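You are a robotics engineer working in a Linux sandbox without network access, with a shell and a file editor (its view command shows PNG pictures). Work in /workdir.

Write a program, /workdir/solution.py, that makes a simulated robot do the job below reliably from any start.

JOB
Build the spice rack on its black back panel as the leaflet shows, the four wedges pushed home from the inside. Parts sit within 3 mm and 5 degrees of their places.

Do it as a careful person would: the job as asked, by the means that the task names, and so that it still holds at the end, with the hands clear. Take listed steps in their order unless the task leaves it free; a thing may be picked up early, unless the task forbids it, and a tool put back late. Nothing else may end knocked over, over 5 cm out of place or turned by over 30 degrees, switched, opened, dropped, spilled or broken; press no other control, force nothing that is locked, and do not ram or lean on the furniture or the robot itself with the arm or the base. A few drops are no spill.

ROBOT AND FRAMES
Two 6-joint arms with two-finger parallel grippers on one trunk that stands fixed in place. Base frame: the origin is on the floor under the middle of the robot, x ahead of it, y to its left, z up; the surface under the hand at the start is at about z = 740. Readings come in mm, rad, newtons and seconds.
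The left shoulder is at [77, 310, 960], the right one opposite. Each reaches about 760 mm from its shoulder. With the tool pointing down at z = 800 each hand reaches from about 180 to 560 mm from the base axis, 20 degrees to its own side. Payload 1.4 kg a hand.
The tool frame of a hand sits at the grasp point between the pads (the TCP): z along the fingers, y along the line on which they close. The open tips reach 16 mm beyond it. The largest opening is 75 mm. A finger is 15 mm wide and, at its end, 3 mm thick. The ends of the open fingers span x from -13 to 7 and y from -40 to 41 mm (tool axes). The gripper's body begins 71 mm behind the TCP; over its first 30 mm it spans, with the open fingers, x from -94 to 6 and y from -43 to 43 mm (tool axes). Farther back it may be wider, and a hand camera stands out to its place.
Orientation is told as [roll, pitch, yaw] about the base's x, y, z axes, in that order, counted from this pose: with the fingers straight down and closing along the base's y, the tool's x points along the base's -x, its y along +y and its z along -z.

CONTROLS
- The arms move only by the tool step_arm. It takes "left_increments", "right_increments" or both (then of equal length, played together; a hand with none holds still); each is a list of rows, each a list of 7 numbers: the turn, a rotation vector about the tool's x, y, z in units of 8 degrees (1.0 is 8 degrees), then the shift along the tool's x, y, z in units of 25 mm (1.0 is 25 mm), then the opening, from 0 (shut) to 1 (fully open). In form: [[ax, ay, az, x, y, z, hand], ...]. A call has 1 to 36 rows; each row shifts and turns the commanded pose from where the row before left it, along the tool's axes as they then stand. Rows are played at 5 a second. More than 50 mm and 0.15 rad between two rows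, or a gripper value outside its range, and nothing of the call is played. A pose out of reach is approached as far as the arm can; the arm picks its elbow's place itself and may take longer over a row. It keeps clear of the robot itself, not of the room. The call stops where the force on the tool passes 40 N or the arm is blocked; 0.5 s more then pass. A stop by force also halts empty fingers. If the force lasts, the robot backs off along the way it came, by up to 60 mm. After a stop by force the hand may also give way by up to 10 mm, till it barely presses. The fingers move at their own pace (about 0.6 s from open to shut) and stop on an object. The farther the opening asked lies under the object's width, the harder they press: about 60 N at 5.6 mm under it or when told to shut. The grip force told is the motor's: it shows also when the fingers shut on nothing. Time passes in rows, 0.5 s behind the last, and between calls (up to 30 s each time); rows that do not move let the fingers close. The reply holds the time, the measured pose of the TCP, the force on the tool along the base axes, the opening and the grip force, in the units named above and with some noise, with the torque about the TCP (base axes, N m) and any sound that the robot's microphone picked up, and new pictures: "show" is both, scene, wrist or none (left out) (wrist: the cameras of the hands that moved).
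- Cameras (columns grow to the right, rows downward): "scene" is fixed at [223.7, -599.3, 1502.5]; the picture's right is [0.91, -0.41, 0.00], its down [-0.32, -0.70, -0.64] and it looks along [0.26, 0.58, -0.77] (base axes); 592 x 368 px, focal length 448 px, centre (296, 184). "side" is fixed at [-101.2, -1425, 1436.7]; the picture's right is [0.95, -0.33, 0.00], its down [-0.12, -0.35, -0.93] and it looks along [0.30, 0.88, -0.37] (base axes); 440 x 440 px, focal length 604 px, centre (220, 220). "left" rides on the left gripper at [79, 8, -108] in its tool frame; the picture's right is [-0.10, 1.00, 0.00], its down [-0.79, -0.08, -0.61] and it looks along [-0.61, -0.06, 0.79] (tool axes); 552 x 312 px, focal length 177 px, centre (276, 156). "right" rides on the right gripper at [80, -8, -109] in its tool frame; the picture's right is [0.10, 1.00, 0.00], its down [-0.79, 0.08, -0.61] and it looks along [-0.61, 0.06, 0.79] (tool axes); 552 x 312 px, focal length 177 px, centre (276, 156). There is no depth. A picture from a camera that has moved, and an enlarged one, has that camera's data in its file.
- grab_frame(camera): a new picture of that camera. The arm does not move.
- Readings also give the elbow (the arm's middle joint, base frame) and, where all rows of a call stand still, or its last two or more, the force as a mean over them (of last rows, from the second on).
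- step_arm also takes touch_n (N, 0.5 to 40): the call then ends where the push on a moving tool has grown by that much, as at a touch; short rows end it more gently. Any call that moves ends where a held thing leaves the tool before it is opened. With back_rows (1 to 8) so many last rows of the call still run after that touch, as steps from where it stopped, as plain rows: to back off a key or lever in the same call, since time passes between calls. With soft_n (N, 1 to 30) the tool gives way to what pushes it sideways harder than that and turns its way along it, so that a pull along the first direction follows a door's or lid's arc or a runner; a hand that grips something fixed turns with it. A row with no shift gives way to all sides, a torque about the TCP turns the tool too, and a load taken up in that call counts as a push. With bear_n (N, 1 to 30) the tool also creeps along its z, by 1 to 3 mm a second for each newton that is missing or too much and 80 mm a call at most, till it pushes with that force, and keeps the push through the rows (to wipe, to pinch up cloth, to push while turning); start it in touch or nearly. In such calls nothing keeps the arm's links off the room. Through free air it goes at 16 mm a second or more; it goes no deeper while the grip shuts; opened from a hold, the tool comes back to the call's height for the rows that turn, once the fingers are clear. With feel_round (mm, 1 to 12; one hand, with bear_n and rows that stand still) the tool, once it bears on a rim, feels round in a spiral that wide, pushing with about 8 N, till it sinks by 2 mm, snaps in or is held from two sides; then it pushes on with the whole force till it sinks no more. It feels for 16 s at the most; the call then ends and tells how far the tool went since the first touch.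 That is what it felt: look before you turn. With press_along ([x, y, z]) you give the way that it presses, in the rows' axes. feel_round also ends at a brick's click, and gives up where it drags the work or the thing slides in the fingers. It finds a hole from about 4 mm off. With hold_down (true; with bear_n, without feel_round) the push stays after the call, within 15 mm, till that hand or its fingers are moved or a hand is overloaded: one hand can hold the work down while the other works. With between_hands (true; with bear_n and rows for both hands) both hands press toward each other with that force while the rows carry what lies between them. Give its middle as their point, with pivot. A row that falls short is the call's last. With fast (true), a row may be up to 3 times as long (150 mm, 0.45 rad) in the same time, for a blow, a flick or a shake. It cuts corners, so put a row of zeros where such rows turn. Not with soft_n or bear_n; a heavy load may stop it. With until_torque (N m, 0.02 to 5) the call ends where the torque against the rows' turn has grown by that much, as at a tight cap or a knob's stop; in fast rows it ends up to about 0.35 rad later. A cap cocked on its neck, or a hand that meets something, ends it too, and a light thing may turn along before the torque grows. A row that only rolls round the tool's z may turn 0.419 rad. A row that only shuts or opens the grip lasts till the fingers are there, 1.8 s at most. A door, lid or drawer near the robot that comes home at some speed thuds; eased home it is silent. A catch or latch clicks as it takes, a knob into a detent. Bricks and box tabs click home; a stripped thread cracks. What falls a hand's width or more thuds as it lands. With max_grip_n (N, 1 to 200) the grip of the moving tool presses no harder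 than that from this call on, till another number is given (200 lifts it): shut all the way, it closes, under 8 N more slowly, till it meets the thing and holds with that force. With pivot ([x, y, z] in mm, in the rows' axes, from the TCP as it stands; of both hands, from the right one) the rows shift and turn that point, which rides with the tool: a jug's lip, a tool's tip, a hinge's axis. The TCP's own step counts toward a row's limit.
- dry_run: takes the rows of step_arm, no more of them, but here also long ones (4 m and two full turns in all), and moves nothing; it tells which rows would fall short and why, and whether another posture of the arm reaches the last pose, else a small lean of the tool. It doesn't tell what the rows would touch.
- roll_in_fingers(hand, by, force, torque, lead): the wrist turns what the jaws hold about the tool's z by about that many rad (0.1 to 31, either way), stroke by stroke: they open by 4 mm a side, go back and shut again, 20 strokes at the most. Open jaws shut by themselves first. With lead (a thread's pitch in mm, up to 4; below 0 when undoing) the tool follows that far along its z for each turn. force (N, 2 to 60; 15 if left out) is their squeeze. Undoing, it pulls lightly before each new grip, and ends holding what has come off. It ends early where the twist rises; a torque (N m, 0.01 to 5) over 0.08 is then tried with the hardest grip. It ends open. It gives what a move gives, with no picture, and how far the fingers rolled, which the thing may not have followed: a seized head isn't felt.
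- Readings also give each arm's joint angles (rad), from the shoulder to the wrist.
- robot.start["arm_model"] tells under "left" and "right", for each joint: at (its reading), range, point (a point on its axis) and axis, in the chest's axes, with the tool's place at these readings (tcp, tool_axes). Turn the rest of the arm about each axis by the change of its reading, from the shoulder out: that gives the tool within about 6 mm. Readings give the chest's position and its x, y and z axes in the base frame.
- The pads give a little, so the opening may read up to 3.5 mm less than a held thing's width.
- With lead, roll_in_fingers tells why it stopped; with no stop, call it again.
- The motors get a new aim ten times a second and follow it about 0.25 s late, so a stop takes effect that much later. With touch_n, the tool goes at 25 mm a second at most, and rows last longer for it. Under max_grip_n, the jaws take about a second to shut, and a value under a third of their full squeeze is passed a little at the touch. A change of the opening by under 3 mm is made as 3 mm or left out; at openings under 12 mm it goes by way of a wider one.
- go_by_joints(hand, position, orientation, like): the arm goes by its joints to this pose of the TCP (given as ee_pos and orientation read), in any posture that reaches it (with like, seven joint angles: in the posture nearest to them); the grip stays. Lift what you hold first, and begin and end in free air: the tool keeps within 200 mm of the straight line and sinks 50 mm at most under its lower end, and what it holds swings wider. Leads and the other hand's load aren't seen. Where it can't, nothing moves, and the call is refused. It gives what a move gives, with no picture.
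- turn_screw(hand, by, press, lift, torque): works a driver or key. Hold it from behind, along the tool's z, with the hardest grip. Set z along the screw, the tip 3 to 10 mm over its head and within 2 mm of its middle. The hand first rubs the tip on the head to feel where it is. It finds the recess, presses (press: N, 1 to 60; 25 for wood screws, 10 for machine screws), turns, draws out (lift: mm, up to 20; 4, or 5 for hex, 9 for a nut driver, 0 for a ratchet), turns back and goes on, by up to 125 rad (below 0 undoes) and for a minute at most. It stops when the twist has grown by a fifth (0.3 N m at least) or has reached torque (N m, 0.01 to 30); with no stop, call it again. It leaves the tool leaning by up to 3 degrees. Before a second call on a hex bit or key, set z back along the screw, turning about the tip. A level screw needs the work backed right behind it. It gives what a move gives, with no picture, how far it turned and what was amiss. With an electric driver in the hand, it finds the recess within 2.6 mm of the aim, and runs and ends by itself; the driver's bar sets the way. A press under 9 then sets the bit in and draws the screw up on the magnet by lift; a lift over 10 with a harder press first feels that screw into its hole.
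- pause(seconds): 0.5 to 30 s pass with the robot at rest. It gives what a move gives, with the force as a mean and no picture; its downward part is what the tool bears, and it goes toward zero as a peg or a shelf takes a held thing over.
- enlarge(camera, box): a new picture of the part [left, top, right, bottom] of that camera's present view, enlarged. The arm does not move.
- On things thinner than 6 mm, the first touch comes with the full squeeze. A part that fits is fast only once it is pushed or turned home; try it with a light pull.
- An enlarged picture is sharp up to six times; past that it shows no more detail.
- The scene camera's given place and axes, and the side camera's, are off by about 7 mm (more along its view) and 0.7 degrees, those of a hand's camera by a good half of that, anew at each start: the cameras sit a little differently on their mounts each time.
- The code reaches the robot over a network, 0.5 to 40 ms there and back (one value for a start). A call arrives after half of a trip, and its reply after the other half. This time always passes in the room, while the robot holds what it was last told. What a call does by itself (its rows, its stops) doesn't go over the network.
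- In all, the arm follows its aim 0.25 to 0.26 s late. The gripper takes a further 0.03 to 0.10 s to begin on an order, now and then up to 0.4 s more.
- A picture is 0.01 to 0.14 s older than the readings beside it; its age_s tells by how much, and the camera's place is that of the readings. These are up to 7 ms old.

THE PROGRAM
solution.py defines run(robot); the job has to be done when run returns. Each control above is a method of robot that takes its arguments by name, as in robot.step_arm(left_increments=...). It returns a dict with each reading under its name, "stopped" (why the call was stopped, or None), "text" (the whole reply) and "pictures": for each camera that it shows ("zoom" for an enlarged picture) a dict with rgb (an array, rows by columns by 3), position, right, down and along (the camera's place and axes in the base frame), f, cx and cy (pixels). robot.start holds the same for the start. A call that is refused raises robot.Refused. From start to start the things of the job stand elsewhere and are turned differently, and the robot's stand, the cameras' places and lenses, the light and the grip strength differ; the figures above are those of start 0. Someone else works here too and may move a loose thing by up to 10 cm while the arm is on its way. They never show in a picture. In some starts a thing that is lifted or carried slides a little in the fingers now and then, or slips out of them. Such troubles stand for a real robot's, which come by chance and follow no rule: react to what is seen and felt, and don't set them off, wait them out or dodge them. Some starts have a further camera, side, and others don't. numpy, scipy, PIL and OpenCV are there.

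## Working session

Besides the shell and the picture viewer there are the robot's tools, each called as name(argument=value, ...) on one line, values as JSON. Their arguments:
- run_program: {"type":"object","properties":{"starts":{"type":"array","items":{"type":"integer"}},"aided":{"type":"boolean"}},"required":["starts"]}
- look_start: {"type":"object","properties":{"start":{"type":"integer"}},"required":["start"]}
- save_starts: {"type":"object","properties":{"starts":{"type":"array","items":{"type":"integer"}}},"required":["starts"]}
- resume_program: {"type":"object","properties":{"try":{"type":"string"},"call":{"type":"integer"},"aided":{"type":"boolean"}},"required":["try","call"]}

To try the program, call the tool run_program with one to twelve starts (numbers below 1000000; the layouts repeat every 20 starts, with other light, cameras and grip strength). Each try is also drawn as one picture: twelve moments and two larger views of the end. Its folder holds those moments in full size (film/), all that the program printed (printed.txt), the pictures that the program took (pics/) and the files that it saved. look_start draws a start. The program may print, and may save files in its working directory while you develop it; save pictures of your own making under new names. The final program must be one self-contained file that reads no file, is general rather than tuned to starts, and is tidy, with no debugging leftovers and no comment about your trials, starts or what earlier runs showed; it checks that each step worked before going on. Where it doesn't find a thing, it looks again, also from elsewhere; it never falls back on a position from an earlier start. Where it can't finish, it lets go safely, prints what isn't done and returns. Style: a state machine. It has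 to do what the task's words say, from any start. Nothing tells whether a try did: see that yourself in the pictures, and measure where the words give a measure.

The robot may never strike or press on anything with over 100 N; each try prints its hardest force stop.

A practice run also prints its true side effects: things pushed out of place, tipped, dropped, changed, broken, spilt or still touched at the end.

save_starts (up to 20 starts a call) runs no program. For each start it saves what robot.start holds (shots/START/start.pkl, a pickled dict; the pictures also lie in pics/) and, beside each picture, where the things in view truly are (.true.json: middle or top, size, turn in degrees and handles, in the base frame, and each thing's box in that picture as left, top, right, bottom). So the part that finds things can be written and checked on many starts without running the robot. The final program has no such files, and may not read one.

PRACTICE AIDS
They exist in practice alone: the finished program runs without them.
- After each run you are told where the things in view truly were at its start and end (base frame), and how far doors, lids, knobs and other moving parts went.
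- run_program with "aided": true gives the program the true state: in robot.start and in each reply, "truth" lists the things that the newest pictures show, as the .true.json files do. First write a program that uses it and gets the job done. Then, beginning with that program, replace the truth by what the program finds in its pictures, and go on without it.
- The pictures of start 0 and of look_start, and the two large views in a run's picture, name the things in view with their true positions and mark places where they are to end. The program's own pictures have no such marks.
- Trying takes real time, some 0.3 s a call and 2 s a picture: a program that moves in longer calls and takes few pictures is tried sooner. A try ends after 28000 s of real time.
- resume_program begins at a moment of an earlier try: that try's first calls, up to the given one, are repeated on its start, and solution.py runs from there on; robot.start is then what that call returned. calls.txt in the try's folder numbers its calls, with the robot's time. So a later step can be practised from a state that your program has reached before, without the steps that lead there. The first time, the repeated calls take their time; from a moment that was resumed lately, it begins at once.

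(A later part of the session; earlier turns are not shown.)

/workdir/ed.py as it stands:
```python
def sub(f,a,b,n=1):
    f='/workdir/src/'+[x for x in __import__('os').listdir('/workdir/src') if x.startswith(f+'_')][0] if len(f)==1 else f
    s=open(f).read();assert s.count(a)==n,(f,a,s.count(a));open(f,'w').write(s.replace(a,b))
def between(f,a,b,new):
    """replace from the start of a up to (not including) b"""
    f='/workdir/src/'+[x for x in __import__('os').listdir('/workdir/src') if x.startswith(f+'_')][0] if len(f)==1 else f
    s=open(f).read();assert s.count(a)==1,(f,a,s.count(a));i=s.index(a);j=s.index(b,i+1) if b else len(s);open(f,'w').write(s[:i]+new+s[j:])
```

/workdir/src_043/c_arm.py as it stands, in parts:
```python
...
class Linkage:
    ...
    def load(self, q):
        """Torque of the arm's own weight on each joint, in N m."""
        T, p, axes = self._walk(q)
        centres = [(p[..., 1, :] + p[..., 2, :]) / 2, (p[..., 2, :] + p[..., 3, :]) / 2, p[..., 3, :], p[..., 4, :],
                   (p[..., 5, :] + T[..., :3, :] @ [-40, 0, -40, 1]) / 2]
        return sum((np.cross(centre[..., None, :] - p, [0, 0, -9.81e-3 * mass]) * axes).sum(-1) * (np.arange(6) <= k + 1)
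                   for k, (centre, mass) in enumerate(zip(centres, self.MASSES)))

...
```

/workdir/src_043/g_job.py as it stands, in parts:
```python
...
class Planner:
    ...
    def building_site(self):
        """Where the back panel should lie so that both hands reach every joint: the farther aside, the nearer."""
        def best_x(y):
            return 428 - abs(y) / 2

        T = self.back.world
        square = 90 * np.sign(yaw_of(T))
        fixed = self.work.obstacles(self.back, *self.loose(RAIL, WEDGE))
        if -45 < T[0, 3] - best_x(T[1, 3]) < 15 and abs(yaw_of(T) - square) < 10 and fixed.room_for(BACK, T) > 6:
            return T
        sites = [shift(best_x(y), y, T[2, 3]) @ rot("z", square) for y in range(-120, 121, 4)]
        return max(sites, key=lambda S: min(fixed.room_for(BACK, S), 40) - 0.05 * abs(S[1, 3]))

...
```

```bash
cd /workdir; cat src/e_work.py; cat mock.py | head -80
```

```text
# ---------------------------------------------------------------- looking, taking and putting down

def on_bench(mm, degrees):
    return spread([mm, mm, 0.15], [0.1, 0.1, degrees])


SEATED = spread(0.25, 0.15)
SEEN, MISSING, HIDDEN = "seen", "missing", "hidden"


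class Lost(Setback):
    """A part is not where it was thought to be."""

    def __init__(self, part):
        super().__init__(f"a {NAMES[part.board]} is not where it was")
        self.part = part


def play_at_rest(T, mm, degrees):
    """Covariance, in its own frame, of a part's shift and turn on what it lies on. One that leans may go any way."""
    gain = adjoint(pose(R=T[:3, :3].T))
    return gain @ on_bench(mm, degrees) @ gain.T if gap(T, flattened(T))[1] < 1 else spread(mm, degrees)


def is_upright(part):
    return part.world[2, 2] > 0.98


def play_in_fingers(part, mm, degrees):
    """Covariance, in the part's frame, of a slide and a twist between the pads."""
    gain = adjoint(inv(part.local))
    return gain @ spread([mm, 0.4, mm], [0.7, degrees, 0.7]) @ gain.T


class Workplace:
    """The two hands and what they know of the bench."""

    FAINT, PLAIN = 0.4, 0.85
    CLEARLY_BETTER = 15.0

    def __init__(self, robot):
        self.robot, self.belief, self.bench = robot, Belief(), BenchMap()
        self.hands = [Hand(robot, name, self.belief) for name in ("left", "right")]
        self.things, self.back, self.eyes = [], None, []
        self.clutter = self.doubtful = np.zeros((0, 3))

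    def add(self, board, T, cov=None, parent=None):
        thing = Node(T, parent, board)
        self.things.append(thing)
        if cov is not None:
            self.belief.put(thing, cov)
        return thing

    def remove(self, thing):
        self.things.remove(thing)
        self.belief.forget(thing)

    def add_holder(self, part):
        """Adds the plate and the cleats that keep a board upright."""
        self.add(PLATE, levelled(part.world, BENCH_Z + 3))
        for way in (-1, 1):
            self.add(CLEAT, levelled(part.world, BENCH_Z + 17) @ shift(y=way * (part.board.size[1] / 2 + 5)))

    def all(self, *boards):
        return [t for t in self.things if t.board in boards]

    def standing(self, *but):
        """All things that no hand holds."""
        return [t for t in self.things if t not in but and t not in [hand.held for hand in self.hands]]

    def obstacles(self, *but):
        return Obstacles(self.standing(*but), self.clutter)

    def parts_near(self, T, distance, *but):
        return [t for t in self.standing(*but) if t.board not in FIXTURES
                and np.linalg.norm(apply(t.world, t.board.skin) - T[:3, 3], axis=1).min() < distance]

    def at_rest(self, board, T):
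        """The pose laid flat on the bench, or on the thing below it whose top is nearer to its foot."""
        T = flattened(T)
        skins = [apply(t.world, t.board.skin) for t in self.standing()]
        tops = [skin[:, 2].max() for skin in skins if np.linalg.norm(skin[:, :2] - T[:2, 3], axis=1).min() < board.size[0] / 2]
        return board.set_on(min([BENCH_Z] + tops, key=lambda z: abs(z - board.foot(T))), T)

    # -- looking

    def find_mount(self, hand):
        box = hand.shoot().view().box_round(apply(hand.pose, block((8, -10), (-48, 48), (16, -12))), 3)
        view = View(hand.enlarged(box), hand.camera)
        fit = FingerFit(hand, view).step([view], 8, 30, 200).loosen(8).step([view], 8, 8)
        if fit.found[fit.fingers] > 0.5:
            self.belief.absorb(fit)
        else:
            fit.undo()
        self.belief.forget(fit.fingers)
        return fit.found[fit.fingers] > 0.5

    def study(self, shots, targets, close_ups=(), slips=None, twins=()):
        """Fits the targets to a shot from one hand or from each, and to close-ups of some points while the shots
        are new. The slips give, for some targets, how far they may have gone if they no longer fit where they were,
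        and the twins, other poses of theirs that they might be mistaken for.
        Returns, for each target, whether it is seen, missing or hidden."""
        wide, near, targets = [shot.view() for shot in shots], [], list(targets)
        verdicts = dict.fromkeys(targets, MISSING)

        def fitted(belief):
            fit = Fit(belief, targets, self.things, wide)
            fit.step(wide, 8, 35, 150).loosen(8).step(wide, 6, 10)
            if close_ups:
                near[:] = near or [shot.close_up(view.box_round(points())) for shot, view in zip(shots, wide) for points in close_ups]
                fit.loosen(8).step(wide + near, 8, 28, 40)
            return fit.loosen(4).step(wide + near, 8, 10).loosen(2).step(wide + near, 8, 5).undo()

        def rival(turn):
            bold, places = Belief().become(self.belief), {thing: thing.local for thing in slips}
            for thing, cov in slips.items():
                thing.local = thing.local @ turn
                bold.widen(thing, cov)
            fit = fitted(bold)
            for thing, T in places.items():
                thing.local = T
            return fit.score - self.CLEARLY_BETTER, fit, bold

        while targets:
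            fit, belief = fitted(self.belief), self.belief
            if slips and (twins or min(fit.found[t] for t in slips) < self.PLAIN):
                _, fit, belief = max([(fit.score, fit, belief), *map(rival, [np.eye(4), *twins])], key=lambda r: r[0])
            missing = [t for t in targets if fit.count[t] >= 8 and fit.found[t] < self.FAINT]
            if not missing:
                self.belief.become(belief).absorb(fit.redo())
                verdicts.update({t: SEEN if fit.count[t] >= 8 else HIDDEN for t in targets})
                break
            targets.remove(min(missing, key=fit.found.get))
            slips = {t: cov for t, cov in (slips or {}).items() if t in targets}
        return verdicts

    def look(self, hands, targets, close_ups=(), slips=None, twins=()):
        shots = [hand.shoot(*[other for other in hands if other is not hand]) for hand in hands]
        verdicts = self.study(shots, targets, close_ups, slips, twins)
        for hand in hands:
            hand.keep_correction()
        return verdicts

    @staticmethod
    def close_ups(part, points):
        """For each of some points of a part, a function that tells what a close-up of it has to show."""
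        return [lambda p=p: apply(part.world, p + np.array(block((-32, 32), (-24, 24), (-12, 34)))) for p in points]

    # -- moving

    def swing(self, hand, target):
        """Brings the tool near a pose, round the things on the bench."""
        load = hand.held and Solid(apply(hand.held.local, hand.held.board.corners()), 2)
        goal, margin = (result[0] for result in hand.postures([target]))
        for detour in (0, 0.4, 1.0) if margin > 0 else ():
            with contextlib.suppress(OutOfReach):
                return hand.follow(find_route(hand, goal, self.obstacles(), load, detour))
        raise OutOfReach(f"the {hand.name} arm cannot get to where it is needed")

    def travel(self, hand, target):
        self.swing(hand, target)
        hand.settle(target, 2.0, 0.8)

    def park(self, hand):
        rest = shift(300, hand.side * 370, 980) @ rot("z", hand.side * 10) @ DOWN
        if gap(hand.pose, rest)[0] > 20:
            self.swing(hand, rest)

    def other(self, hand):
        return self.hands[hand is self.hands[0]]

    def make_way_for(self, hand):
        self.park(self.other(hand))

    def watch(self, hand, tools, points, facing):
        """Brings the other hand to where its camera sees the points that this hand works on from the tool poses.
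        Returns the hands that can look."""
        watcher = self.other(hand)
        T = viewpoint(watcher, hand, tools, points, facing, self.standing(), self.obstacles())
        watcher.opening = watcher.FULL_OPENING
        if T is not None:
            with contextlib.suppress(OutOfReach):
                self.swing(watcher, T)
                return [hand, watcher]
        self.park(watcher)
        return [hand]

    # -- taking and letting go

    def close_on(self, hand, part, grasp):
        """Closes the hand on a part, looking at it on the way."""
        self.make_way_for(hand)
        hand.opening, planned = grasp.opening, part.world
        self.travel(hand, planned @ grasp.approach @ HOVER)
        hand.grasp, self.eyes = grasp, [hand]
        close_ups = self.close_ups(part, [grasp.approach[:3, 3] - [0, 0, 14]])
        doubts = [END_FOR_END if is_upright(part) else OTHER_FACE] if part.board is WEDGE and not part.parent else []
        for height, twins in ((28, doubts), (0, [])):
            self.belief.widen(part, play_at_rest(planned, 1.5, 1.5))
            if self.look([hand], [part], close_ups, {part: play_at_rest(planned, 10, 8)}, twins)[part] != SEEN:
                raise Lost(part)
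            if np.any(np.array(gap(planned, part.world)) > (25, 20)):
                raise Setback(f"a {NAMES[part.board]} lies otherwise than was thought")
            hand.glide(part.world @ grasp.approach @ shift(z=-height))
            hand.settle(part.world @ grasp.approach @ shift(z=-height))
        hand.grip(0)
        if not hand.is_holding():
            raise Lost(part)

    def take(self, hand, part, grasp):
        """Grips a part, which the fingers centre and turn into line, and looks at it there before it is lifted."""
        self.close_on(hand, part, grasp)
        hand.held = part
        part.attach(hand.frame)
        twist = to_vector(inv(grasp.approach) @ inv(part.local)) * [1, 0, 1, 0, 1, 0]
        part.local = inv(grasp.tool @ from_vector(twist))
        self.belief.put(part, play_in_fingers(part, 1.5 + abs(grasp.slew) / 10, 1.5))
        if self.look_at_held(hand, [], [grasp.tool[:3, 3] - [0, 0, 14]], 0)[part] == MISSING:
            hand.held = None
            raise Lost(part)

    def carry(self, hand, *targets, **options):
        """Moves the held part along straight lines through poses."""
        hand.glide(*[T @ inv(hand.held.local) for T in targets], **options)
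        self.check_hold(hand)

    def bring(self, hand, T):
        """Carries the held part to a pose, round the things on the bench."""
        self.travel(hand, T @ inv(hand.held.local))
        self.check_hold(hand)

    @staticmethod
    def check_hold(hand):
        if not hand.is_holding():
            raise Setback(f"a {NAMES[hand.held.board]} has slipped out of the fingers")

    def look_at_held(self, hand, company, points, play):
        """Looks at the held part, which has this much play since the last look unless it has slid.
        After a long way, with a play of 1 or more, it may have slid far down."""
        part = hand.held
        slides = [shift(*-depth * part.world[2, :3]) for depth in range(10, int(0.55 * part.board.size[2]), 10) if play >= 1]
        self.belief.widen(part, play_in_fingers(part, play, play))
        return self.look(self.eyes, [part] + company, self.close_ups(part, points), {part: play_in_fingers(part, 7, 6)}, slides)

    def touch_down(self, hand, T):
        """Lowers the held part to a pose, and on until the hand stays behind its command because the part bears."""
        tool = T @ inv(hand.held.local)
        self.carry(hand, shift(z=9) @ T)
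        hand.settle(shift(z=9) @ tool, 1.2, 0.7)
        if hand.is_bearing():
            return
        for depth in range(4, 20, 3):
            self.carry(hand, shift(z=-depth) @ T, speed=28)
            if hand.pose[2, 3] - tool[2, 3] + depth > 3.2:
                break

    def put_down(self, hand, T):
        part, company = hand.held, self.parts_near(T, 120)
        foot = np.array([[0, 0, -part.board.size[2] / 2]])
        self.eyes = [hand]
        self.bring(hand, LIFT @ T)
        if self.look_at_held(hand, company, foot, 1.0)[part] == MISSING:
            self.leave_below(hand)
            raise Lost(part)
        self.touch_down(hand, T)
        hand.glide(hand.pose)
        T = self.at_rest(part.board, shift(z=(T - part.world)[2, 3]) @ part.world)
        self.let_go(hand, T, None, play_at_rest(T, 2, 3))
        if self.look([hand], [part] + company, self.close_ups(part, foot), {part: play_at_rest(T, 8, 8)})[part] != SEEN:
            raise Lost(part)

    def leave_below(self, hand):
        """Sets the held part on whatever is below it."""
        hand.lower_until_touch()
        hand.held = None
        self.open_and_leave(hand)

    def let_go(self, hand, local, parent, cov):
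        part, hand.held = hand.held, None
        part.local, part.parent = local, parent
        self.belief.put(part, cov)
        self.open_and_leave(hand)

    @staticmethod
    def open_and_leave(hand):
        opening, hand.grasp, hand.aim = hand.grasp.opening, None, hand.read
        hand.grip(opening)
        hand.glide(hand.pose @ HOVER)
"""Kinematic stand-in for catching Python errors; pictures are blank."""
from devrun import *
from lib0 import R2ori
class Mock:
    class Refused(Exception): pass
    def __init__(s,n):
        s.start=pickle.load(open(f'/workdir/shots/{n%20}/start.pkl','rb'));s.r=dict(s.start);s.L={};s.C={};s.mt={};s.t=0;s.widths=lambda h:0
        for h in('left','right'):
            s.L[h]=M.Linkage(s.start['arm_model'][h],M.shift(0,0,960));s.C[h]=s.L[h].tool.copy();s.mt[h]=M.inv(s.C[h])@camT(s.start['pictures'][h])
    def step_arm(s,show=None,left_increments=None,right_increments=None,**k):
        for h,rows in(('left',left_increments),('right',right_increments)):
            if not rows: continue
            assert len(rows)<=36
            for r in rows:
                r=np.array(r);assert 0<=r[6]<=1 and np.linalg.norm(r[3:6])<=2 and np.linalg.norm(r[:3])*np.radians(8)<=.15,r
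                s.C[h]=s.C[h]@M.from_vector(np.r_[r[3:6]*25,np.radians(r[:3]*8)])
            q,ok=s.L[h].solve(s.C[h][None])
            if not ok[0] or s.L[h].margin(q[0])<-.1: print('MOCK out of reach',h,fmt(s.C[h]),q)
            s.t+=.2*len(rows)+.5
            s.r.update({h+'_ee_pos':list(s.C[h][:3,3]),h+'_orientation':list(R2ori(s.C[h][:3,:3])),h+'_joint angles':list(np.insert(q[0],2,0)),h+'_width':max(r[6]*75,s.widths(h)),'text':'','stopped':None,'time_s':s.t})
        return dict(s.r)
    def pause(s,seconds): return dict(s.r)
    def grab_frame(s,camera):
        p=dict(s.start['pictures'][camera])
        if camera in s.C:
            T=s.C[camera]@s.mt[camera];p.update(position=T[:3,3],right=T[:3,0],down=T[:3,1],along=T[:3,2])
        return {'pictures':{camera:p}}
    def enlarge(s,camera,box): return {'pictures':{'zoom':s.grab_frame(camera)['pictures'][camera]}}
if __name__=='__main__':
    import io
    def study(W,shots,targets,close_ups=(),slips=None,turns=0):
        for s in shots: v=s.view();[v.box_round(c()) for c in close_ups]
        return {t:SEEN for t in targets}
    M.Workplace.study=study;M.Workplace.find_mount=lambda W,h:True
    M.Workplace.touch_down=lambda W,h,T:W.carry(h,T)
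    rf=M.Hand._reading_for;M.Hand._reading_for=lambda h,t,p=None:rf(h,t)
    def survey(J):
        W=J.work;J.surveys+=1
        if J.surveys==1: seed_truth(W,n,0,0);seed_fixtures(W,n);W.back=W.all(BACK)[0]
        return J.choose
    Job.survey=survey;wa=M.Workplace.watch;out=[]
    def watch(W,*a):
        r=wa(W,*a);out.append('' if len(r)==2 else 'NOWATCH');return r
    M.Workplace.watch=watch;ch=Job.choose
    def choose(J):
        r=ch(J);e=J.errand
        if e: out.append('%s%s%s%.0f'%(e.hand.name[0].upper(),name(e.part)[:2],'' if e.slot else '>(%d,%d,%d)'%(*e.target[:2,3],yaw_of(e.target)),e.cost)+('t%.0f'%-np.degrees(np.arcsin(e.grasp.tool[2,0])))+('s%d'%e.grasp.slew if e.grasp.slew else ''))
        return r
    Job.choose=choose
    for n in map(int,sys.argv[1:]):
        m=Mock(n);J=Job(m);J.MOST_SETBACKS=1;t=time.time();out.clear()
        m.widths=lambda h:(lambda g:g.width if g else 0)(J.hands[h=='right'].grasp)
        J.run();print(n,'%.0fs'%(time.time()-t),' '.join(filter(None,out)),flush=True)
```

```bash
cd /workdir; export OMP_NUM_THREADS=1 OPENBLAS_NUM_THREADS=1; grep -n "BENCH\|edge" src/a_geom.py src/f_survey.py | head -30; for d in runs/040_* runs/042_*; do echo $d $(grep -h "draw_back\|back panel\|back u" $d/log.txt | cut -c1-120 | head -2); done; python3 - <<'EOF'
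import json
d=json.load(open('/workdir/shots/3/pics/000_scene.true.json')) if __import__('os').path.exists('/workdir/shots/3/pics/000_scene.true.json') else None
print(str(d)[:1500])
EOF
ls shots/3
```

```text
src/a_geom.py:102:BENCH_Z = 740.0
src/a_geom.py:103:BENCH, PLY, NAVY, BIRCH, WHITE, OAK, WALNUT, UNKNOWN = range(8)
src/a_geom.py:146:        self.edges = self._edges()
src/a_geom.py:147:        runs = self.edges[:, 1] - self.edges[:, 0]
src/a_geom.py:151:    def _edges(self):
src/a_geom.py:152:        """Rows of (start, end, outward direction) for every convex edge."""
src/a_geom.py:153:        edges, w = [], self.half[2]
src/a_geom.py:158:                    edges.append([[*a, side * w], [*b, side * w], [t1[1], -t1[0], side]])
src/a_geom.py:160:                    edges.append([[*a, -w], [*a, w], [t0[1] + t1[1], -t0[0] - t1[0], 0]])
src/a_geom.py:161:        return np.array(edges) @ self.plane[:3, :3].T
src/a_geom.py:242:# A wedge is easily mistaken for itself turned end for end or, lying, for itself on its other face.
src/a_geom.py:249:NAMES = {BACK: "back panel", SIDE: "side panel", SHELF: "shelf", DIVIDER: "divider", RAIL: "rail", WEDGE: "wedge"}
src/f_survey.py:17:    middle = np.mgrid[240:640:8, -400:400:8, BENCH_Z:BENCH_Z + 1].reshape(3, -1).T
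src/f_survey.py:46:        return np.dstack([self.CELLS, np.full(self.CELLS.shape[:2], BENCH_Z + height)])
src/f_survey.py:50:        sums, origin = np.array([0.3, 0.4]), [*BenchMap.CORNER, BENCH_Z + height, 1]
src/f_survey.py:66:        local = apply(inv(T @ board.plane), np.c_[offsets, np.full(len(offsets), BENCH_Z + height)])
src/f_survey.py:79:    def behind_front_edge(self):
src/f_survey.py:84:        levels = np.array([self.level(sign.cue, height) for height in sign.heights]) * self.behind_front_edge()
src/f_survey.py:204:    return shift(z=BENCH_Z + foot + board.size[2] / 2)
src/f_survey.py:216:    LEAFLET: Sign(shift(z=BENCH_Z + 1) @ rot("x", -27) @ shift(0, 10, 148.5), "warm", [6, 30], range(-130, -49)),
src/f_survey.py:284:        views = sorted(self.views, key=lambda v: -len(edge_points(v, thing, others + [thing], 4)[0]))[:6]
src/f_survey.py:355:        layers = [(bench.cells[low if height < board.size[0] / 2 + 2 else high], BENCH_Z + height) for height in range(3, 105, 5)]
src/f_survey.py:359:        return (trial.agreement > 0.58 and trial.score > 50 and board.foot(trial.pose) > BENCH_Z - 3 - board.size[0] / 40
src/f_survey.py:364:        """Once the bench has been mapped, adds the rails or wedges that are not known, however they lie."""
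src/f_survey.py:381:        solid, clutter = ~own & sweep.behind_front_edge()[::2, ::2], []
runs/040_start134 choose 12s left back u-118 turn90 tilt10 cost 1.9 from (480 -37|-94) to (414 -28|-90) draw_back_near c67 L6(0.96) L7(0.94) L8(0.98) L9(0.97) L10(0.98)
runs/040_start135 choose 9s right back u118 turn90 tilt10 cost 1.9 from (512 -16|-105) to (414 -28|-90) draw_back_near c113 L6(0.78) L7(0.82) L8(0.73) L9(0.73) L10(0.75) L11(0.92)
runs/040_start136 choose 13s right back u118 turn90 tilt10 cost 1.9 from (545 -26|-93) to (412 -32|-90) draw_back_near c93 L11(0.93) L12(0.94) L13(0.96) L14(0.93) L15(0.93) L16(1.00)
runs/040_start137 choose 19s left back u-118 turn90 tilt10 cost 1.9 from (490 -35|-88) to (414 -28|-90) draw_back_near c42 L1(0.97) L2(0.96) L3(1.00) L4(0.99) L5(0.99)
runs/040_start138 choose 13s right back u118 turn90 tilt10 cost 1.9 from (510 -73|-91) to (388 -80|-90) draw_back_near c130 L11(0.95) L12(0.94) L13(0.98) L14(0.96) L15(0.87) L16(0.88)
runs/040_start139 choose 15s right back u118 turn90 tilt10 cost 1.9 from (488 -12|-91) to (412 -32|-90) draw_back_near c192 L17(0.91) L18(0.93) L19(0.97) L20(0.98) L21(0.99) L22(0.98)
runs/040_start140 choose 7s right back u118 turn90 tilt10 cost 1.9 from (501 -39|-95) to (414 -28|-90) draw_back_near c92 L11(0.91) L12(0.91) L13(0.81) L14(0.87) L15(0.94) L16(0.96)
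runs/040_start141 choose 8s right back u118 turn90 tilt0 cost 1.9 from (517 -74|-112) to (388 -80|-90) draw_back_near c95 L11(0.91) L12(0.89) L13(0.86 back 2.7/0.8) L14(0.81 back 2.5/0.7) L15(0.92 back 2.9/0.8) L16(0.86 ba
runs/040_start142 choose 7s right back u-118 turn-90 tilt20 cost 2.6 from (532 -10|93) to (412 -32|90) draw_back_near c94 L11(0.93) L12(0.94) L13(0.92) L14(1.00) L15(0.94) L16(0.94)
runs/040_start143 choose 16s right back u118 turn90 tilt10 cost 1.9 from (462 -13|-91) to (414 -28|-90) draw_back_near c37 L1(0.92) L2(0.89) L3(0.94) L4(0.96) L5(0.92)
runs/040_start144 choose 13s right back u118 turn90 tilt10 cost 2.0 from (527 -18|-86) to (412 -32|-90) draw_back_near c119 L16(0.87) L17(0.87) L18(0.96) L19(0.84) L20(0.78) L21(0.94)
runs/040_start145 choose 6s right back u-118 turn-90 tilt10 cost 1.9 from (494 -22|96) to (412 -32|90) draw_back_near c92 L11(0.84) L12(0.85) L13(0.87) L14(0.94) L15(0.86)
runs/042_start146 choose 15s right back u118 turn90 tilt10 cost 1.9 from (456 -24|-99) to (412 -32|-90) draw_back_near c98 L11(0.90) L12(0.84) L13(0.77) L14(0.65) L15(0.90)
runs/042_start147 choose 11s right back u118 turn90 tilt10 cost 1.9 from (529 -33|-101) to (412 -32|-90) draw_back_near c71 L6(0.88) L7(0.90) L8(0.92) L9(0.98) L10(0.97) L11(0.95)
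runs/042_start148 choose 11s right back u118 turn90 tilt10 cost 1.9 from (520 -19|-87) to (412 -32|-90) draw_back_near c90 L11(0.78) L12(0.84) L13(0.96) L14(1.00) L15(1.00) L16(0.99)
runs/042_start149 choose 2s right back u118 turn90 tilt10 cost 1.9 from (525 -25|-91) to (414 -28|-90) draw_back_near c90 L11(0.88) L12(0.89) L13(0.93) L14(0.99) L15(0.97) L16(0.94)
runs/042_start150
runs/042_start151 choose 11s right back u118 turn90 tilt10 cost 1.9 from (541 -90|-88) to (388 -80|-90) draw_back_near c88 L11(0.97) L12(0.88) L13(0.68) L14(0.77) L15(0.94) L16(0.94) L17(0.94)
runs/042_start152 choose 8s right back u118 turn90 tilt10 cost 1.9 from (506 -32|-80) to (414 -28|-90) draw_back_near c91 L11(0.97) L12(0.93) L13(0.96) L14(0.93) L15(0.94) L16(0.97)
runs/042_start153 choose 5s right back u118 turn90 tilt10 cost 1.9 from (543 -24|-93) to (414 -28|-90) draw_back_near c121 L16(0.93) L17(0.93) L18(0.96) L19(0.99) L20(0.99) L21(0.94)
runs/042_start154 choose 12s left back u-118 turn90 tilt10 cost 1.9 from (481 -37|-95) to (412 -32|-90) draw_back_near c66 L6(0.99) L7(0.95) L8(0.96) L9(0.99) L10(0.97)
runs/042_start155 choose 18s right back u118 turn90 tilt10 cost 1.9 from (511 -16|-105) to (414 -28|-90) draw_back_near c69 L6(0.89) L7(0.89 back 2.6/0.4) L8(0.92) L9(0.84) L10(0.94) L11(0.94)
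runs/042_start156 choose 12s right back u118 turn90 tilt10 cost 1.9 from (545 -26|-93) to (412 -32|-90) draw_back_near c100 L11(0.82) L12(0.86) L13(0.88) L14(0.95) L15(0.93) L16(0.95)
runs/042_start157 choose 15s left back u-118 turn90 tilt10 cost 1.9 from (491 -34|-88) to (414 -28|-90) draw_back_near c36 L1(0.98) L2(0.99) L3(0.93 back 2.6/0.8) L4(0.97 back 2.9/1.0) L5(0.98)
{'time_s': 0.0, 'things': [{'name': 'spice rack back', 'centre': [462.0, -14.0, 746.0], 'size': [260.0, 200.0, 12.0], 'yaw': -91.0, 'tilt': 0, 'foot_top_z': [740.0, 752.0], 'box': [199, 144, 294, 235]}, {'name': 'birch side panel', 'centre': [450.0, 210.0, 795.0], 'size': [190.0, 12.0, 98.0], 'yaw': 0.0, 'tilt': 0, 'foot_top_z': [746.0, 844.0], 'box': [238, 224, 313, 263]}, {'name': 'white shelf strip', 'centre': [450.0, -215.0, 776.0], 'size': [244.0, 9.0, 60.0], 'yaw': 0.0, 'tilt': 0, 'foot_top_z': [746.0, 806.0], 'box': [186, 110, 268, 147]}, {'name': 'oak guard rail', 'centre': [278.0, 142.0, 744.0], 'size': [254.0, 34.0, 9.0], 'yaw': -87.0, 'tilt': 0, 'foot_top_z': [740.0, 749.0], 'box': [303, 174, 355, 251]}, {'name': 'walnut wedge', 'centre': [289.0, 347.0, 751.0], 'size': [46.0, 9.0, 22.0], 'yaw': 77.0, 'tilt': 0, 'foot_top_z': [740.0, 762.0], 'box': [353, 266, 361, 286]}, {'name': 'walnut wedge', 'centre': [591.0, 291.0, 751.0], 'size': [46.0, 9.0, 22.0], 'yaw': -119.0, 'tilt': 0, 'foot_top_z': [740.0, 762.0], 'box': [228, 289, 237, 308]}, {'name': 'birch side panel', 'centre': [450.0, 155.0, 795.0], 'size': [190.0, 12.0, 98.0], 'yaw': 0.0, 'tilt': 0, 'foot_top_z': [746.0, 844.0], 'box': [232, 206, 305, 245]}, {'name': 'white shelf strip', 'centre': [450.0, -270.0, 776.0], 'size': [244.0, 9.0, 60.0], 'yaw': 0.0, 'tilt': 0, 'foot_top_z': [746.0, 806.0], 'box': [181, 100, 262, 134]}, {'name':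 'oak guard rail', 'centre': [275.0, -205.0, 744.0], 'size': [254.0, 34.0, 9.0
pics
start.pkl
```

```bash
cd /workdir; export OMP_NUM_THREADS=1 OPENBLAS_NUM_THREADS=1; python3 - <<'EOF'
from ed import *
sub('g',"return 428 - abs(y) / 2","return 416 - abs(y) / 2")
sub('g',"if -45 < T[0, 3] - best_x(T[1, 3]) < 15","if -45 < T[0, 3] - best_x(T[1, 3]) < 15")
EOF
(python3 mock.py 0 1 2 3 4 5 6 7 8 9 > v/a.txt 2>&1 & python3 mock.py 10 11 12 13 14 15 16 17 18 19 > v/b.txt 2>&1; wait); cat v/a.txt v/b.txt | grep -v "is built"
```

```text
Still running in the background as job /tmp/bash_jobs.1000/81d9f97efb9c (pid 15604).
```

```bash
cd /workdir; cat src/f_survey.py
```

```text
# ---------------------------------------------------------------- finding things

def ramp(x, low, high):
    return np.clip((x - low) / (high - low), 0, 1)


def tones(rgb):
    """Log brightness, redness and greenness."""
    red, green, blue = np.moveaxis(np.log(rgb + 15), -1, 0)
    return np.concatenate([colour(rgb), (green - (red + blue) / 2)[..., None]], -1)


def relative_tones(shots, views):
    """For each view, the tones of its pixels less those of the bench, as that camera sees it."""
    middle = np.mgrid[240:640:8, -400:400:8, BENCH_Z:BENCH_Z + 1].reshape(3, -1).T
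    for shot, view in zip(shots, views):
        rgb = np.vstack([v.colours_at(middle) for s, v in zip(shots, views) if s.hand is shot.hand])
        blue = rgb[:, 2] - rgb[:, 0]
        yield tones(view.smooth) - np.median(tones(rgb[blue > np.median(blue)]), axis=0)


def cues(light, red, green):
    """From 0 to 1, how much a colour is of each kind; its tones are given relative to the bench's."""
    warm, dark = ramp(red, 0.15, 0.4), ramp(light, -0.4, -0.7) * ramp(red, 0.5, 0.3)
    coloured = ramp(np.abs(green), 0.1, 0.2)
    return {"warm": warm, "dark": dark, "pale": warm * ramp(light, 0, 0.4) * ramp(red, 1.1, 0.85),
            "bench": ramp(np.abs(red), 0.3, 0.15) * ramp(light, -0.9, -0.6) * (1 - coloured),
            "thing": np.max([ramp(red, 0.35, 0.5), ramp(light, -0.7, -1.0), ramp(light, 0.5, 0.8), coloured], axis=0)}


class Sweep:
    """What several shots agree on, at any height over the bench. What the screens hide is left out."""

    PITCH = BenchMap.PITCH / 2
    CELLS = np.indices(2 * np.array(BenchMap.SHAPE)).transpose(1, 2, 0) * PITCH + BenchMap.CORNER

    def __init__(self, shots, screens=()):
        self.views = [shot.fixed_view() for shot in shots]
        self.cues = [cues(*np.moveaxis(relative, 2, 0)) for relative in relative_tones(shots, self.views)]
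        for view in self.views:
            view.hide([apply(t.world, t.board.corners()) for t in screens], 1.5)

    def points(self, height):
        return np.dstack([self.CELLS, np.full(self.CELLS.shape[:2], BENCH_Z + height)])

    def level(self, cue, height):
        """For each cell at this height, from 0 to 1, how surely every view that sees it shows the cue there."""
        sums, origin = np.array([0.3, 0.4]), [*BenchMap.CORNER, BENCH_Z + height, 1]
        for view, shown in zip(self.views, self.cues):
            camera = view.camera.world
            lens = np.array([[view.f, 0, view.centre[0]], [0, view.f, view.centre[1]], [0, 0, 1]])
            warp = lens @ inv(camera)[:3] @ np.c_[[0, self.PITCH, 0, 0], [self.PITCH, 0, 0, 0], origin]
            votes = (np.dstack([1 - shown[cue], np.ones_like(shown[cue])]) * (1 - view.hidden[..., None])).astype(np.float32)
            votes = cv2.warpPerspective(votes, warp, self.CELLS.shape[1::-1], flags=cv2.INTER_LINEAR | cv2.WARP_INVERSE_MAP)
            squares = ((self.CELLS[:, :1, 0] - camera[0, 3]) ** 2 + (self.CELLS[:1, :, 1] - camera[1, 3]) ** 2
                       + (origin[2] - camera[2, 3]) ** 2) / 450 ** 2
            sums = sums + votes / (1 + squares * squares * squares)[..., None]
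        return np.exp(-2.5 * sums[..., 0] / sums[..., 1]).astype(np.float32)

    def section(self, board, T, height):
        """A template of the board's cross-section at a height, set against a ring round it."""
        half = int(max(board.size) / 2 / self.PITCH) + 14
        offsets = (np.indices((2 * half + 1,) * 2).reshape(2, -1).T - half) * self.PITCH
        local = apply(inv(T @ board.plane), np.c_[offsets, np.full(len(offsets), BENCH_Z + height)])
        inside = (np.abs(local) <= board.half).all(1)
        inside[inside] = board.contains(local[inside, :2])
        away = cv2.distanceTransform((~inside).reshape(2 * half + 1, -1).astype(np.uint8), cv2.DIST_L2, 3) * self.PITCH
        inside, ring = away == 0, (away > 2.5) & (away < 8 + min(board.size[:2]) / 15)
        return (inside / inside.sum() - ring / ring.sum()).astype(np.float32)

    def bare(self):
        """The largest patch of bench that nothing stands on."""
        bare = cv2.morphologyEx((self.level("bench", 0) > 0.45).astype(np.uint8), cv2.MORPH_OPEN, np.ones((5, 5), np.uint8))
        patches = cv2.connectedComponents(bare, connectivity=4)[1]
        return patches == 1 + np.bincount(patches.ravel(), minlength=2)[1:].argmax()

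    def behind_front_edge(self):
        return self.CELLS[..., 0] > self.CELLS[(self.bare().sum(1) > 60).argmax(), 0, 0] + 12

    def candidates(self, board, sign, most):
        """The poses where the board shows its sign best, the best first."""
        levels = np.array([self.level(sign.cue, height) for height in sign.heights]) * self.behind_front_edge()
        best, best_yaw = np.full(levels[0].shape, -1.0), np.zeros(levels[0].shape)
        for yaw in sign.yaws:
            score = np.mean([cv2.filter2D(level, -1, self.section(board, rot("z", yaw) @ sign.rest, height))
                             for level, height in zip(levels, sign.heights)], axis=0)
            best, best_yaw = np.maximum(best, score), np.where(score > best, yaw, best_yaw)
        for _ in range(most):
            cell = np.unravel_index(best.argmax(), best.shape)
            if best[cell] < 0.12:
                break
            yield shift(*self.CELLS[cell]) @ rot("z", best_yaw[cell]) @ sign.rest
            offsets = (self.CELLS - self.CELLS[cell]) @ rot("z", best_yaw[cell])[:2, :2]
            best[(np.abs(offsets) < board.size[:2] * [0.8, 0.5] + 10).all(2)] = -1


class Evidence:
    """How much each pixel of some shots speaks for a board's face or rim, and against the things known to be there.
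    It finds a board that has fallen, in whatever attitude."""

    BINS, LOW, STEP = 48, np.array([-2.6, -0.8, -0.4]), np.array([0.08, 0.07, 0.02])
    RARE = 2e-5
    WALNUT_TONES = np.array([-0.8, 1.35, 0.1])
    WALNUT_COVARIANCE = np.array([[0.16, 0.028, 0.012], [0.028, 0.1225, 0.031], [0.012, 0.031, 0.01]])

    def __init__(self, shots, things, board):
        self.board, self.patches, self.views = board, board.patches(), [shot.fixed_view() for shot in shots]
        self.depths, materials = map(np.array, zip(*[self._expect(view, things) for view in self.views]))
        bins = np.array([((relative - self.LOW) / self.STEP).clip(0, self.BINS - 1).astype(int) @ self.BINS ** np.arange(2, -1, -1)
                         for relative in relative_tones(shots, self.views)])
        near = (self.depths > 0) & (self.depths < 350)
        shares, self.maps = self._colour_shares(bins[near], materials[near]), []
        for shown, expected in zip(bins, materials):
            usual = np.max([cv2.dilate(np.uint8(expected == m), None) * share[shown] for m, share in enumerate(shares)], axis=0)
            self.maps.append(np.log((shares[[board.face, board.rim]][:, shown] + self.RARE) / (usual + self.RARE)).clip(-2, 3))

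    @staticmethod
    def _expect(view, things):
        """The depth and the material that each pixel should show; no depth where it is not to be looked at."""
        pixels = np.indices(view.hidden.shape)[::-1, ::2, ::2]
        depth, material = (a.reshape(pixels.shape[1:]).repeat(2, 0).repeat(2, 1)[:view.size[1], :view.size[0]]
                           for a in cast(things, view.camera.world[:3, 3], view.rays(pixels.reshape(2, -1).T + 0.5)))
        return np.pad(np.where(view.hidden, 0, depth)[1:-1, 1:-1], 1), material

    def _colour_shares(self, bins, materials):
        """For each material, the share of its pixels in each bin of colours."""
        shape = (self.BINS,) * 3
        counts = [gaussian_filter(np.bincount(bins[materials == m], minlength=self.BINS ** 3).reshape(shape) * 1.0, 1).ravel()
                  for m in range(len(LOOK))]
        away = (np.indices(shape).reshape(3, -1).T + 0.5) * self.STEP + self.LOW - self.WALNUT_TONES
        counts[WALNUT] = np.exp(-0.5 * (away @ np.linalg.inv(self.WALNUT_COVARIANCE) * away).sum(1))
        return np.array([count / max(count.sum(), 1) for count in counts])

    def _pixels(self, k, points):
        """Where the points are in a view, and whether nothing is in front of them."""
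        view = self.views[k]
        p = apply(inv(view.camera.world), points)
        pixels = (view.centre + 0.5 + view.f * p[..., :2] / np.maximum(p[..., 2:], 1)).clip(0, view.size - 1).astype(int)
        at = pixels[..., 1], pixels[..., 0]
        return at, (p[..., 2] < self.depths[k][at] + 3) & (p[..., 2] > 30)

    def _inside(self, points):
        """How much the views agree that each point is inside the board."""
        total, weights = 0, 0.5
        for k, view in enumerate(self.views):
            at, free = self._pixels(k, points)
            weight = free / (1 + (np.linalg.norm(points - view.camera.world[:3, 3], axis=1) / 400) ** 6)
            total, weights = total + weight * self.maps[k].max(0)[at], weights + weight
        return total / weights

    def _score(self, R, p, every, chosen):
        """The evidence that the chosen views give for each of some poses, from every so many patches."""
        points, normals, on_rim = (column[::every] for column in self.patches)
        placed, total = points @ R.swapaxes(1, 2) + p[:, None], 0
        for k in chosen:
            sight = self.views[k].camera.world[:3, 3] - p
            facing = ((sight[:, None] @ R)[:, 0] @ normals.T).clip(0) * 250 / (sight ** 2).sum(1, keepdims=True)
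            at, free = self._pixels(k, placed)
            total = total + (self.maps[k][(on_rim, *at)] * free * facing).mean(1)
        return total

    def _climb(self, seeds, rng, count=2000):
        """Draws poses that hold one of the seeds, and improves the best by random steps. Returns a few, the best first."""
        size = self.board.size
        chosen = sorted((k for k in range(len(self.views)) if self._pixels(k, seeds)[1].any()),
                        key=lambda k: np.linalg.norm(self.views[k].camera.world[:3, 3] - seeds[0]))[:8]
        R = Rotation.from_euler("xyz", rng.normal(0, [25 / size[1], (35 / size[0]) ** 0.7, 9], (count, 3))).as_matrix()
        p = rng.choice(seeds, count) - 0.7 * (R @ rng.choice(self.patches[0], count)[..., None])[..., 0]
        score, scale = self._score(R, p, 5, chosen), np.r_[np.sqrt(size / 40), 2 / np.maximum(np.roll(size, 1), np.roll(size, 2))]
        for step, kept, every in zip(np.geomspace(7, 0.7, 12), np.geomspace(120, 8, 12).astype(int), np.repeat([5, 3, 1], 4)):
            best, shape = np.argsort(-score)[:kept], (kept, 400 // kept + 4, 6)
            moves = rng.normal(0, step * scale, shape) * (rng.random(shape) < 0.6)
            moves[:, 0] = 0
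            p = p[best, None] + moves[..., :3] @ R[best].swapaxes(1, 2)
            R = R[best, None] @ Rotation.from_rotvec(moves[..., 3:].reshape(-1, 3)).as_matrix().reshape(kept, -1, 3, 3)
            score = self._score(R.reshape(-1, 3, 3), p.reshape(-1, 3), every, chosen).reshape(kept, -1)
            R, p, score = (column[np.arange(kept), score.argmax(1)] for column in (R, p, score))
        return [pose(p[k], R[k]) for k in np.argsort(-score)]

    def candidates(self, points, most):
        """For each of the likeliest places among some points, a few poses that differ."""
        rng, length = np.random.default_rng(0), self.board.size[0]
        for _ in range(most):
            worth = self._inside(points)
            points, worth = points[worth > 0.3], worth[worth > 0.3]
            if len(points) < 3:
                break
            likely = points[np.argsort(-worth)[:1500]]
            masses = [(worth[near] ** 2).sum() for near in cKDTree(points).query_ball_point(likely, length / 12 + 6)]
            distances = np.linalg.norm(points - likely[np.argmax(masses)], axis=1)
            near = distances < length / 3
            poses = self._climb(points[near & (worth >= np.median(worth[near]))], rng)
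            poses[1:1] = [poses[0] @ OTHER_FACE] if self.board is WEDGE else []
            yield [T for k, T in enumerate(poses) if all(gap(T, S)[1] > 25 for S in poses[:k])][:4]
            for view, depths in zip(self.views, self.depths):
                view.hide([apply(poses[0], self.board.corners())], 1.5)
                depths[view.hidden > 0] = 0
            points = points[distances > 12]


def resting(board, foot=0.0):
    return shift(z=BENCH_Z + foot + board.size[2] / 2)


Sign = collections.namedtuple("Sign", "rest cue heights yaws")

# How each thing rests, the cue that shows it, the heights over the bench where it does, and the headings to try.
SIGNS = {
    BACK: Sign(resting(BACK), "dark", [11.5], range(0, 180, 4)),
    RAIL: Sign(resting(RAIL), "warm", [8], range(0, 180, 3)),
    SHELF: Sign(resting(SHELF, 6), "pale", [65.5], range(0, 180, 3)),
    SIDE: Sign(resting(SIDE, 6), "pale", [77, 103.5], range(0, 360, 3)),
    DIVIDER: Sign(resting(DIVIDER, 6), "pale", [65.5], range(0, 180, 4)),
    LEAFLET: Sign(shift(z=BENCH_Z + 1) @ rot("x", -27) @ shift(0, 10, 148.5), "warm", [6, 30], range(-130, -49)),
    WEDGE: Sign(resting(WEDGE), "warm", [5], range(0, 180, 10)),
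}
KIT = {BACK: 1, SIDE: 2, SHELF: 2, DIVIDER: 1, RAIL: 2, WEDGE: 4}
HOLDERS = 5

# The dust extractor that hangs over the bench, above the cameras' sight: boxes, from the middle of the fixed holders.
EXTRACTOR = np.array([[(186, 340, 290), (240, 418, 304)], [(230, 296, 282), (385, 461, 312)], [(253, 330, 207), (363, 428, 800)]])


def overlap(board, T, thing, scale=1.0):
    """Whether a board at this pose, shrunk to the scale, would touch the thing or pass through it."""
    local = apply(inv(thing.world @ thing.board.plane) @ T, scale * board.skin)
    local = local[(np.abs(local) < thing.board.half + [0, 0, 1]).all(1)]
    return thing.board.contains(local[:, :2]).sum() > len(board.skin) / 10


Trial = collections.namedtuple("Trial", "score agreement pose")


class Survey:
    """Looks over the bench with both hands' cameras, finds the parts, and learns how the arms' readings err."""

    # Where the tool goes, for the left hand: x, y, z, heading and tilt.
    STATIONS = ((340, 70, 960, -20, -5), (400, 230, 950, -75, 0), (470, 330, 930, -25, 15),
                (330, 300, 950, 20, -5), (440, 70, 940, 45, 10), (270, 110, 950, 60, -15))

    FAIR = {SIDE: 0.4, SHELF: 0.4, DIVIDER: 0.48, RAIL: 0.55, WEDGE: 0.55}

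    def __init__(self, work, shots):
        self.work, self.belief, self.shots = work, work.belief, shots
        for part in work.all(*KIT):
            self.belief.forget(part)
        self.before, self.views = Belief().become(self.belief), [shot.fixed_view() for shot in shots]

    @classmethod
    def go_round(cls, work, turn):
        """Takes the shots; each turn from slightly other places."""
        shots, aside = [], shift(0, 35 * np.sin(2.4 * turn)) @ rot("z", 15 * np.sin(1.7 * turn))
        for hand in work.hands:
            work.make_way_for(hand)
            hand.opening = hand.FULL_OPENING
            for x, y, z, heading, tilt in cls.STATIONS:
                poses = [shift(x, y * hand.side, z) @ aside @ rot("z", heading * hand.side) @ rot("y", -tilt - more) @ DOWN
                         for more in range(0, 20, 3)]
                with contextlib.suppress(OutOfReach):
                    work.travel(hand, poses[(hand.postures(poses)[1] > 0.1).argmax()])
                    shots.append(hand.shoot())
        return cls(work, shots)

    def calibrate(self, mm, degrees):
        """Fits the arms' errors and the parts' places to all shots, beginning with the doubts from before them."""
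        self.belief.become(self.before)
        parts = self.work.all(*KIT)
        for part in parts:
            if part.parent is None:
                self.belief.put(part, play_at_rest(part.world, mm, degrees))
        for shot in self.shots:
            self.work.study([shot], parts)
        for hand in self.work.hands:
            hand.update_pose()
        self.views = [shot.fixed_view() for shot in self.shots]

    def trial(self, board, T, cov, *but):
        """Fits the board from a pose to the shots that show it best.
        The agreement is not a number where too little of the board is in view."""
        thing, belief, others = Node(T, None, board), Belief(), self.work.standing(*but)
        belief.put(thing, cov)
        views = sorted(self.views, key=lambda v: -len(edge_points(v, thing, others + [thing], 4)[0]))[:6]
        fit = Fit(belief, [thing], others, views)
        fit.step(views, 5, 12, 40).loosen(6).step(views, 4, 5)
        return Trial(fit.score, fit.found[thing] if fit.count[thing] >= 15 else np.nan, thing.local)

    def confirm(self, board, poses, cov, *but):
        """The best fit from any of the poses."""
        return max((self.trial(board, T, cov, *but) for T in poses), key=lambda trial: trial.score)

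    def is_there(self, part):
        """Whether the part, or one that is mounted on it, shows where it is thought to be."""
        return any(self.trial(t.board, t.world, spread(1.5, 1), t).agreement > 0.4 for t in self.work.things if part in t.chain())

    def forget_strays(self):
        """Drops the loose parts that no longer show where they were."""
        for part in self.work.all(*KIT):
            if part.parent is None and part is not self.work.back:
                trial = self.trial(part.board, part.world, play_at_rest(part.world, 3, 3), part)
                if trial.agreement < self.FAIR[part.board] - 0.1:
                    self.work.remove(part)

    def find_back(self):
        work = self.work
        for T in Sweep(self.shots).candidates(BACK, SIGNS[BACK], 1):
            work.back = back = work.back or work.add(BACK, T)
            back.local = min(T, T @ rot("z", 180), key=lambda S: gap(S, back.local)[1])
            self.calibrate(12, 4)
            if not any(t.parent is back for t in work.things):
                back.local = self.confirm(BACK, [back.local, back.local @ rot("z", 180)], on_bench(2, 1), back).pose

    def lacks(self, board):
        return len(self.work.all(board)) < KIT[board]

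    def trials_of_standing(self, board, most, lifts=(0,)):
        """The best fit at each of the places that show the sign of a board in its proper attitude."""
        screens = [t for t in self.work.things if t.board is not BACK] if board is WEDGE else []
        turns = (0, 180) if board in (SIDE, WEDGE) else (0,)
        for T in Sweep(self.shots, screens).candidates(board, SIGNS[board], most):
            if not any(overlap(board, T, thing) for thing in self.work.things):
                yield self.confirm(board, [shift(z=z) @ T @ rot("z", turn) for turn in turns for z in lifts],
                                   on_bench(4, 1 + 300 / board.size[0]))

    def search(self, board):
        """Adds the parts of this kind that are not known yet. The upright boards stand in holders at first;
        later they may also stand on the bench or on the back panel."""
        work, upright = self.work, board in (SIDE, SHELF, DIVIDER)
        in_holder = upright and len(work.all(PLATE)) < HOLDERS
        trials = self.trials_of_standing(board, KIT[board] + 7, (0, -6, 6) if upright and not in_holder else (0,))
        trials, found = [t for t in trials if t.agreement > self.FAIR[board] and t.score > 1.3 * board.size[0]], []
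        for trial in sorted(trials, key=lambda t: -t.score * t.agreement):
            if self.lacks(board) and not any(overlap(board, trial.pose, thing) for thing in work.things):
                found.append(work.add(board, trial.pose, on_bench(3, 3)))
        if found:
            self.calibrate(5, 2)
        for part in found if in_holder else ():
            if all(np.linalg.norm((part.world - plate.world)[:2, 3]) > 25 for plate in work.all(PLATE)):
                work.add_holder(part)

    def trial_of_fallen(self, board, T):
        """Fits the board freely, and also lying flat, which is far likelier."""
        slack = 1 + 150 / board.size[0]
        free = self.trial(board, T, spread(2, [4, slack, slack]))
        T = self.work.at_rest(board, free.pose)
        flat = self.trial(board, T, play_at_rest(T, 2.5, slack))
        return max(flat, free._replace(score=0.93 * free.score - 5), key=lambda trial: trial.score)

    def landing_places(self, board):
        """Points that a fallen board may hold: over the bench where it was found bare, and over the kit and its holders."""
        work, bench = self.work, self.work.bench
        bare = cv2.morphologyEx(np.uint8(bench.bare), cv2.MORPH_CLOSE, np.ones((15, 15), np.uint8)) > 0
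        low, high = bare & ~bench.under_any(work.all(LEAFLET), -20), bench.under_any(work.all(PLATE, *KIT), 15)
        layers = [(bench.cells[low if height < board.size[0] / 2 + 2 else high], BENCH_Z + height) for height in range(3, 105, 5)]
        return np.vstack([np.c_[cells, np.full(len(cells), z)] for cells, z in layers])

    def is_plausible(self, board, trial, places):
        return (trial.agreement > 0.58 and trial.score > 50 and board.foot(trial.pose) > BENCH_Z - 3 - board.size[0] / 40
                and np.linalg.norm(places - trial.pose[:3, 3], axis=1).min() < 12
                and not any(overlap(board, trial.pose, thing, 0.5) for thing in self.work.things))

    def search_fallen(self, board):
        """Once the bench has been mapped, adds the rails or wedges that are not known, however they lie."""
        work = self.work
        while work.bench.bare.any() and self.lacks(board):
            places = self.landing_places(board)
            trials = [self.trial_of_fallen(board, T) for poses in Evidence(self.shots, work.things, board).candidates(places, 6) for T in poses]
            trials = [trial for trial in [*trials, *self.trials_of_standing(board, 4)] if self.is_plausible(board, trial, places)]
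            if not trials:
                break
            T = max(trials, key=lambda trial: trial.score).pose
            T = T @ rot("x", 180) if board is RAIL and T[2, 2] < 0 else T
            work.add(board, T, play_at_rest(T, 3, 3))

    def map_bench(self):
        """Notes where the bench is bare, and piles up points where other people's things stand or might stand."""
        bench, things = self.work.bench, self.work.things
        sweep, own = Sweep(self.shots, things), bench.under_any(things, 16)
        bench.bare |= sweep.bare()[::2, ::2] | bench.under_any(things, 8)
        solid, clutter = ~own & sweep.behind_front_edge()[::2, ::2], []
        self.work.doubtful = sweep.points(16)[::2, ::2][solid & ~bench.bare]
        for height in range(5, 200, 12):
            solid &= (sweep.level("thing", height) > 0.45)[::2, ::2]
            rim = solid & (cv2.erode(solid.astype(np.uint8), np.ones((3, 3), np.uint8)) == 0)
            clutter.append(sweep.points(height)[::2, ::2][rim])
        self.work.clutter = np.vstack(clutter)
        holders = [plate.world[:3, 3] for plate in self.work.all(PLATE)]
        for hand in self.work.hands if len(holders) == HOLDERS else ():
            hand.overhead = EXTRACTOR + np.mean(holders, axis=0)

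    def run(self):
        """Looks for the parts that are not known. Returns the kinds that are still missing."""
        work = self.work
        if work.back is None or not self.is_there(work.back):
            self.find_back()
        else:
            self.calibrate(3, 1.5)
        if work.back is None or not self.is_there(work.back):
            return [BACK]
        self.forget_strays()
        self.search_fallen(RAIL)
        for board in filter(self.lacks, 2 * (SHELF, SIDE, RAIL, DIVIDER)):
            self.search(board)
        if not work.all(LEAFLET):
            for T in Sweep(self.shots, work.things).candidates(LEAFLET, SIGNS[LEAFLET], 1):
                work.add(LEAFLET, T)
        self.search_fallen(WEDGE)
        if self.lacks(WEDGE):
            self.search(WEDGE)
        self.map_bench()
        return list(filter(self.lacks, KIT))
```

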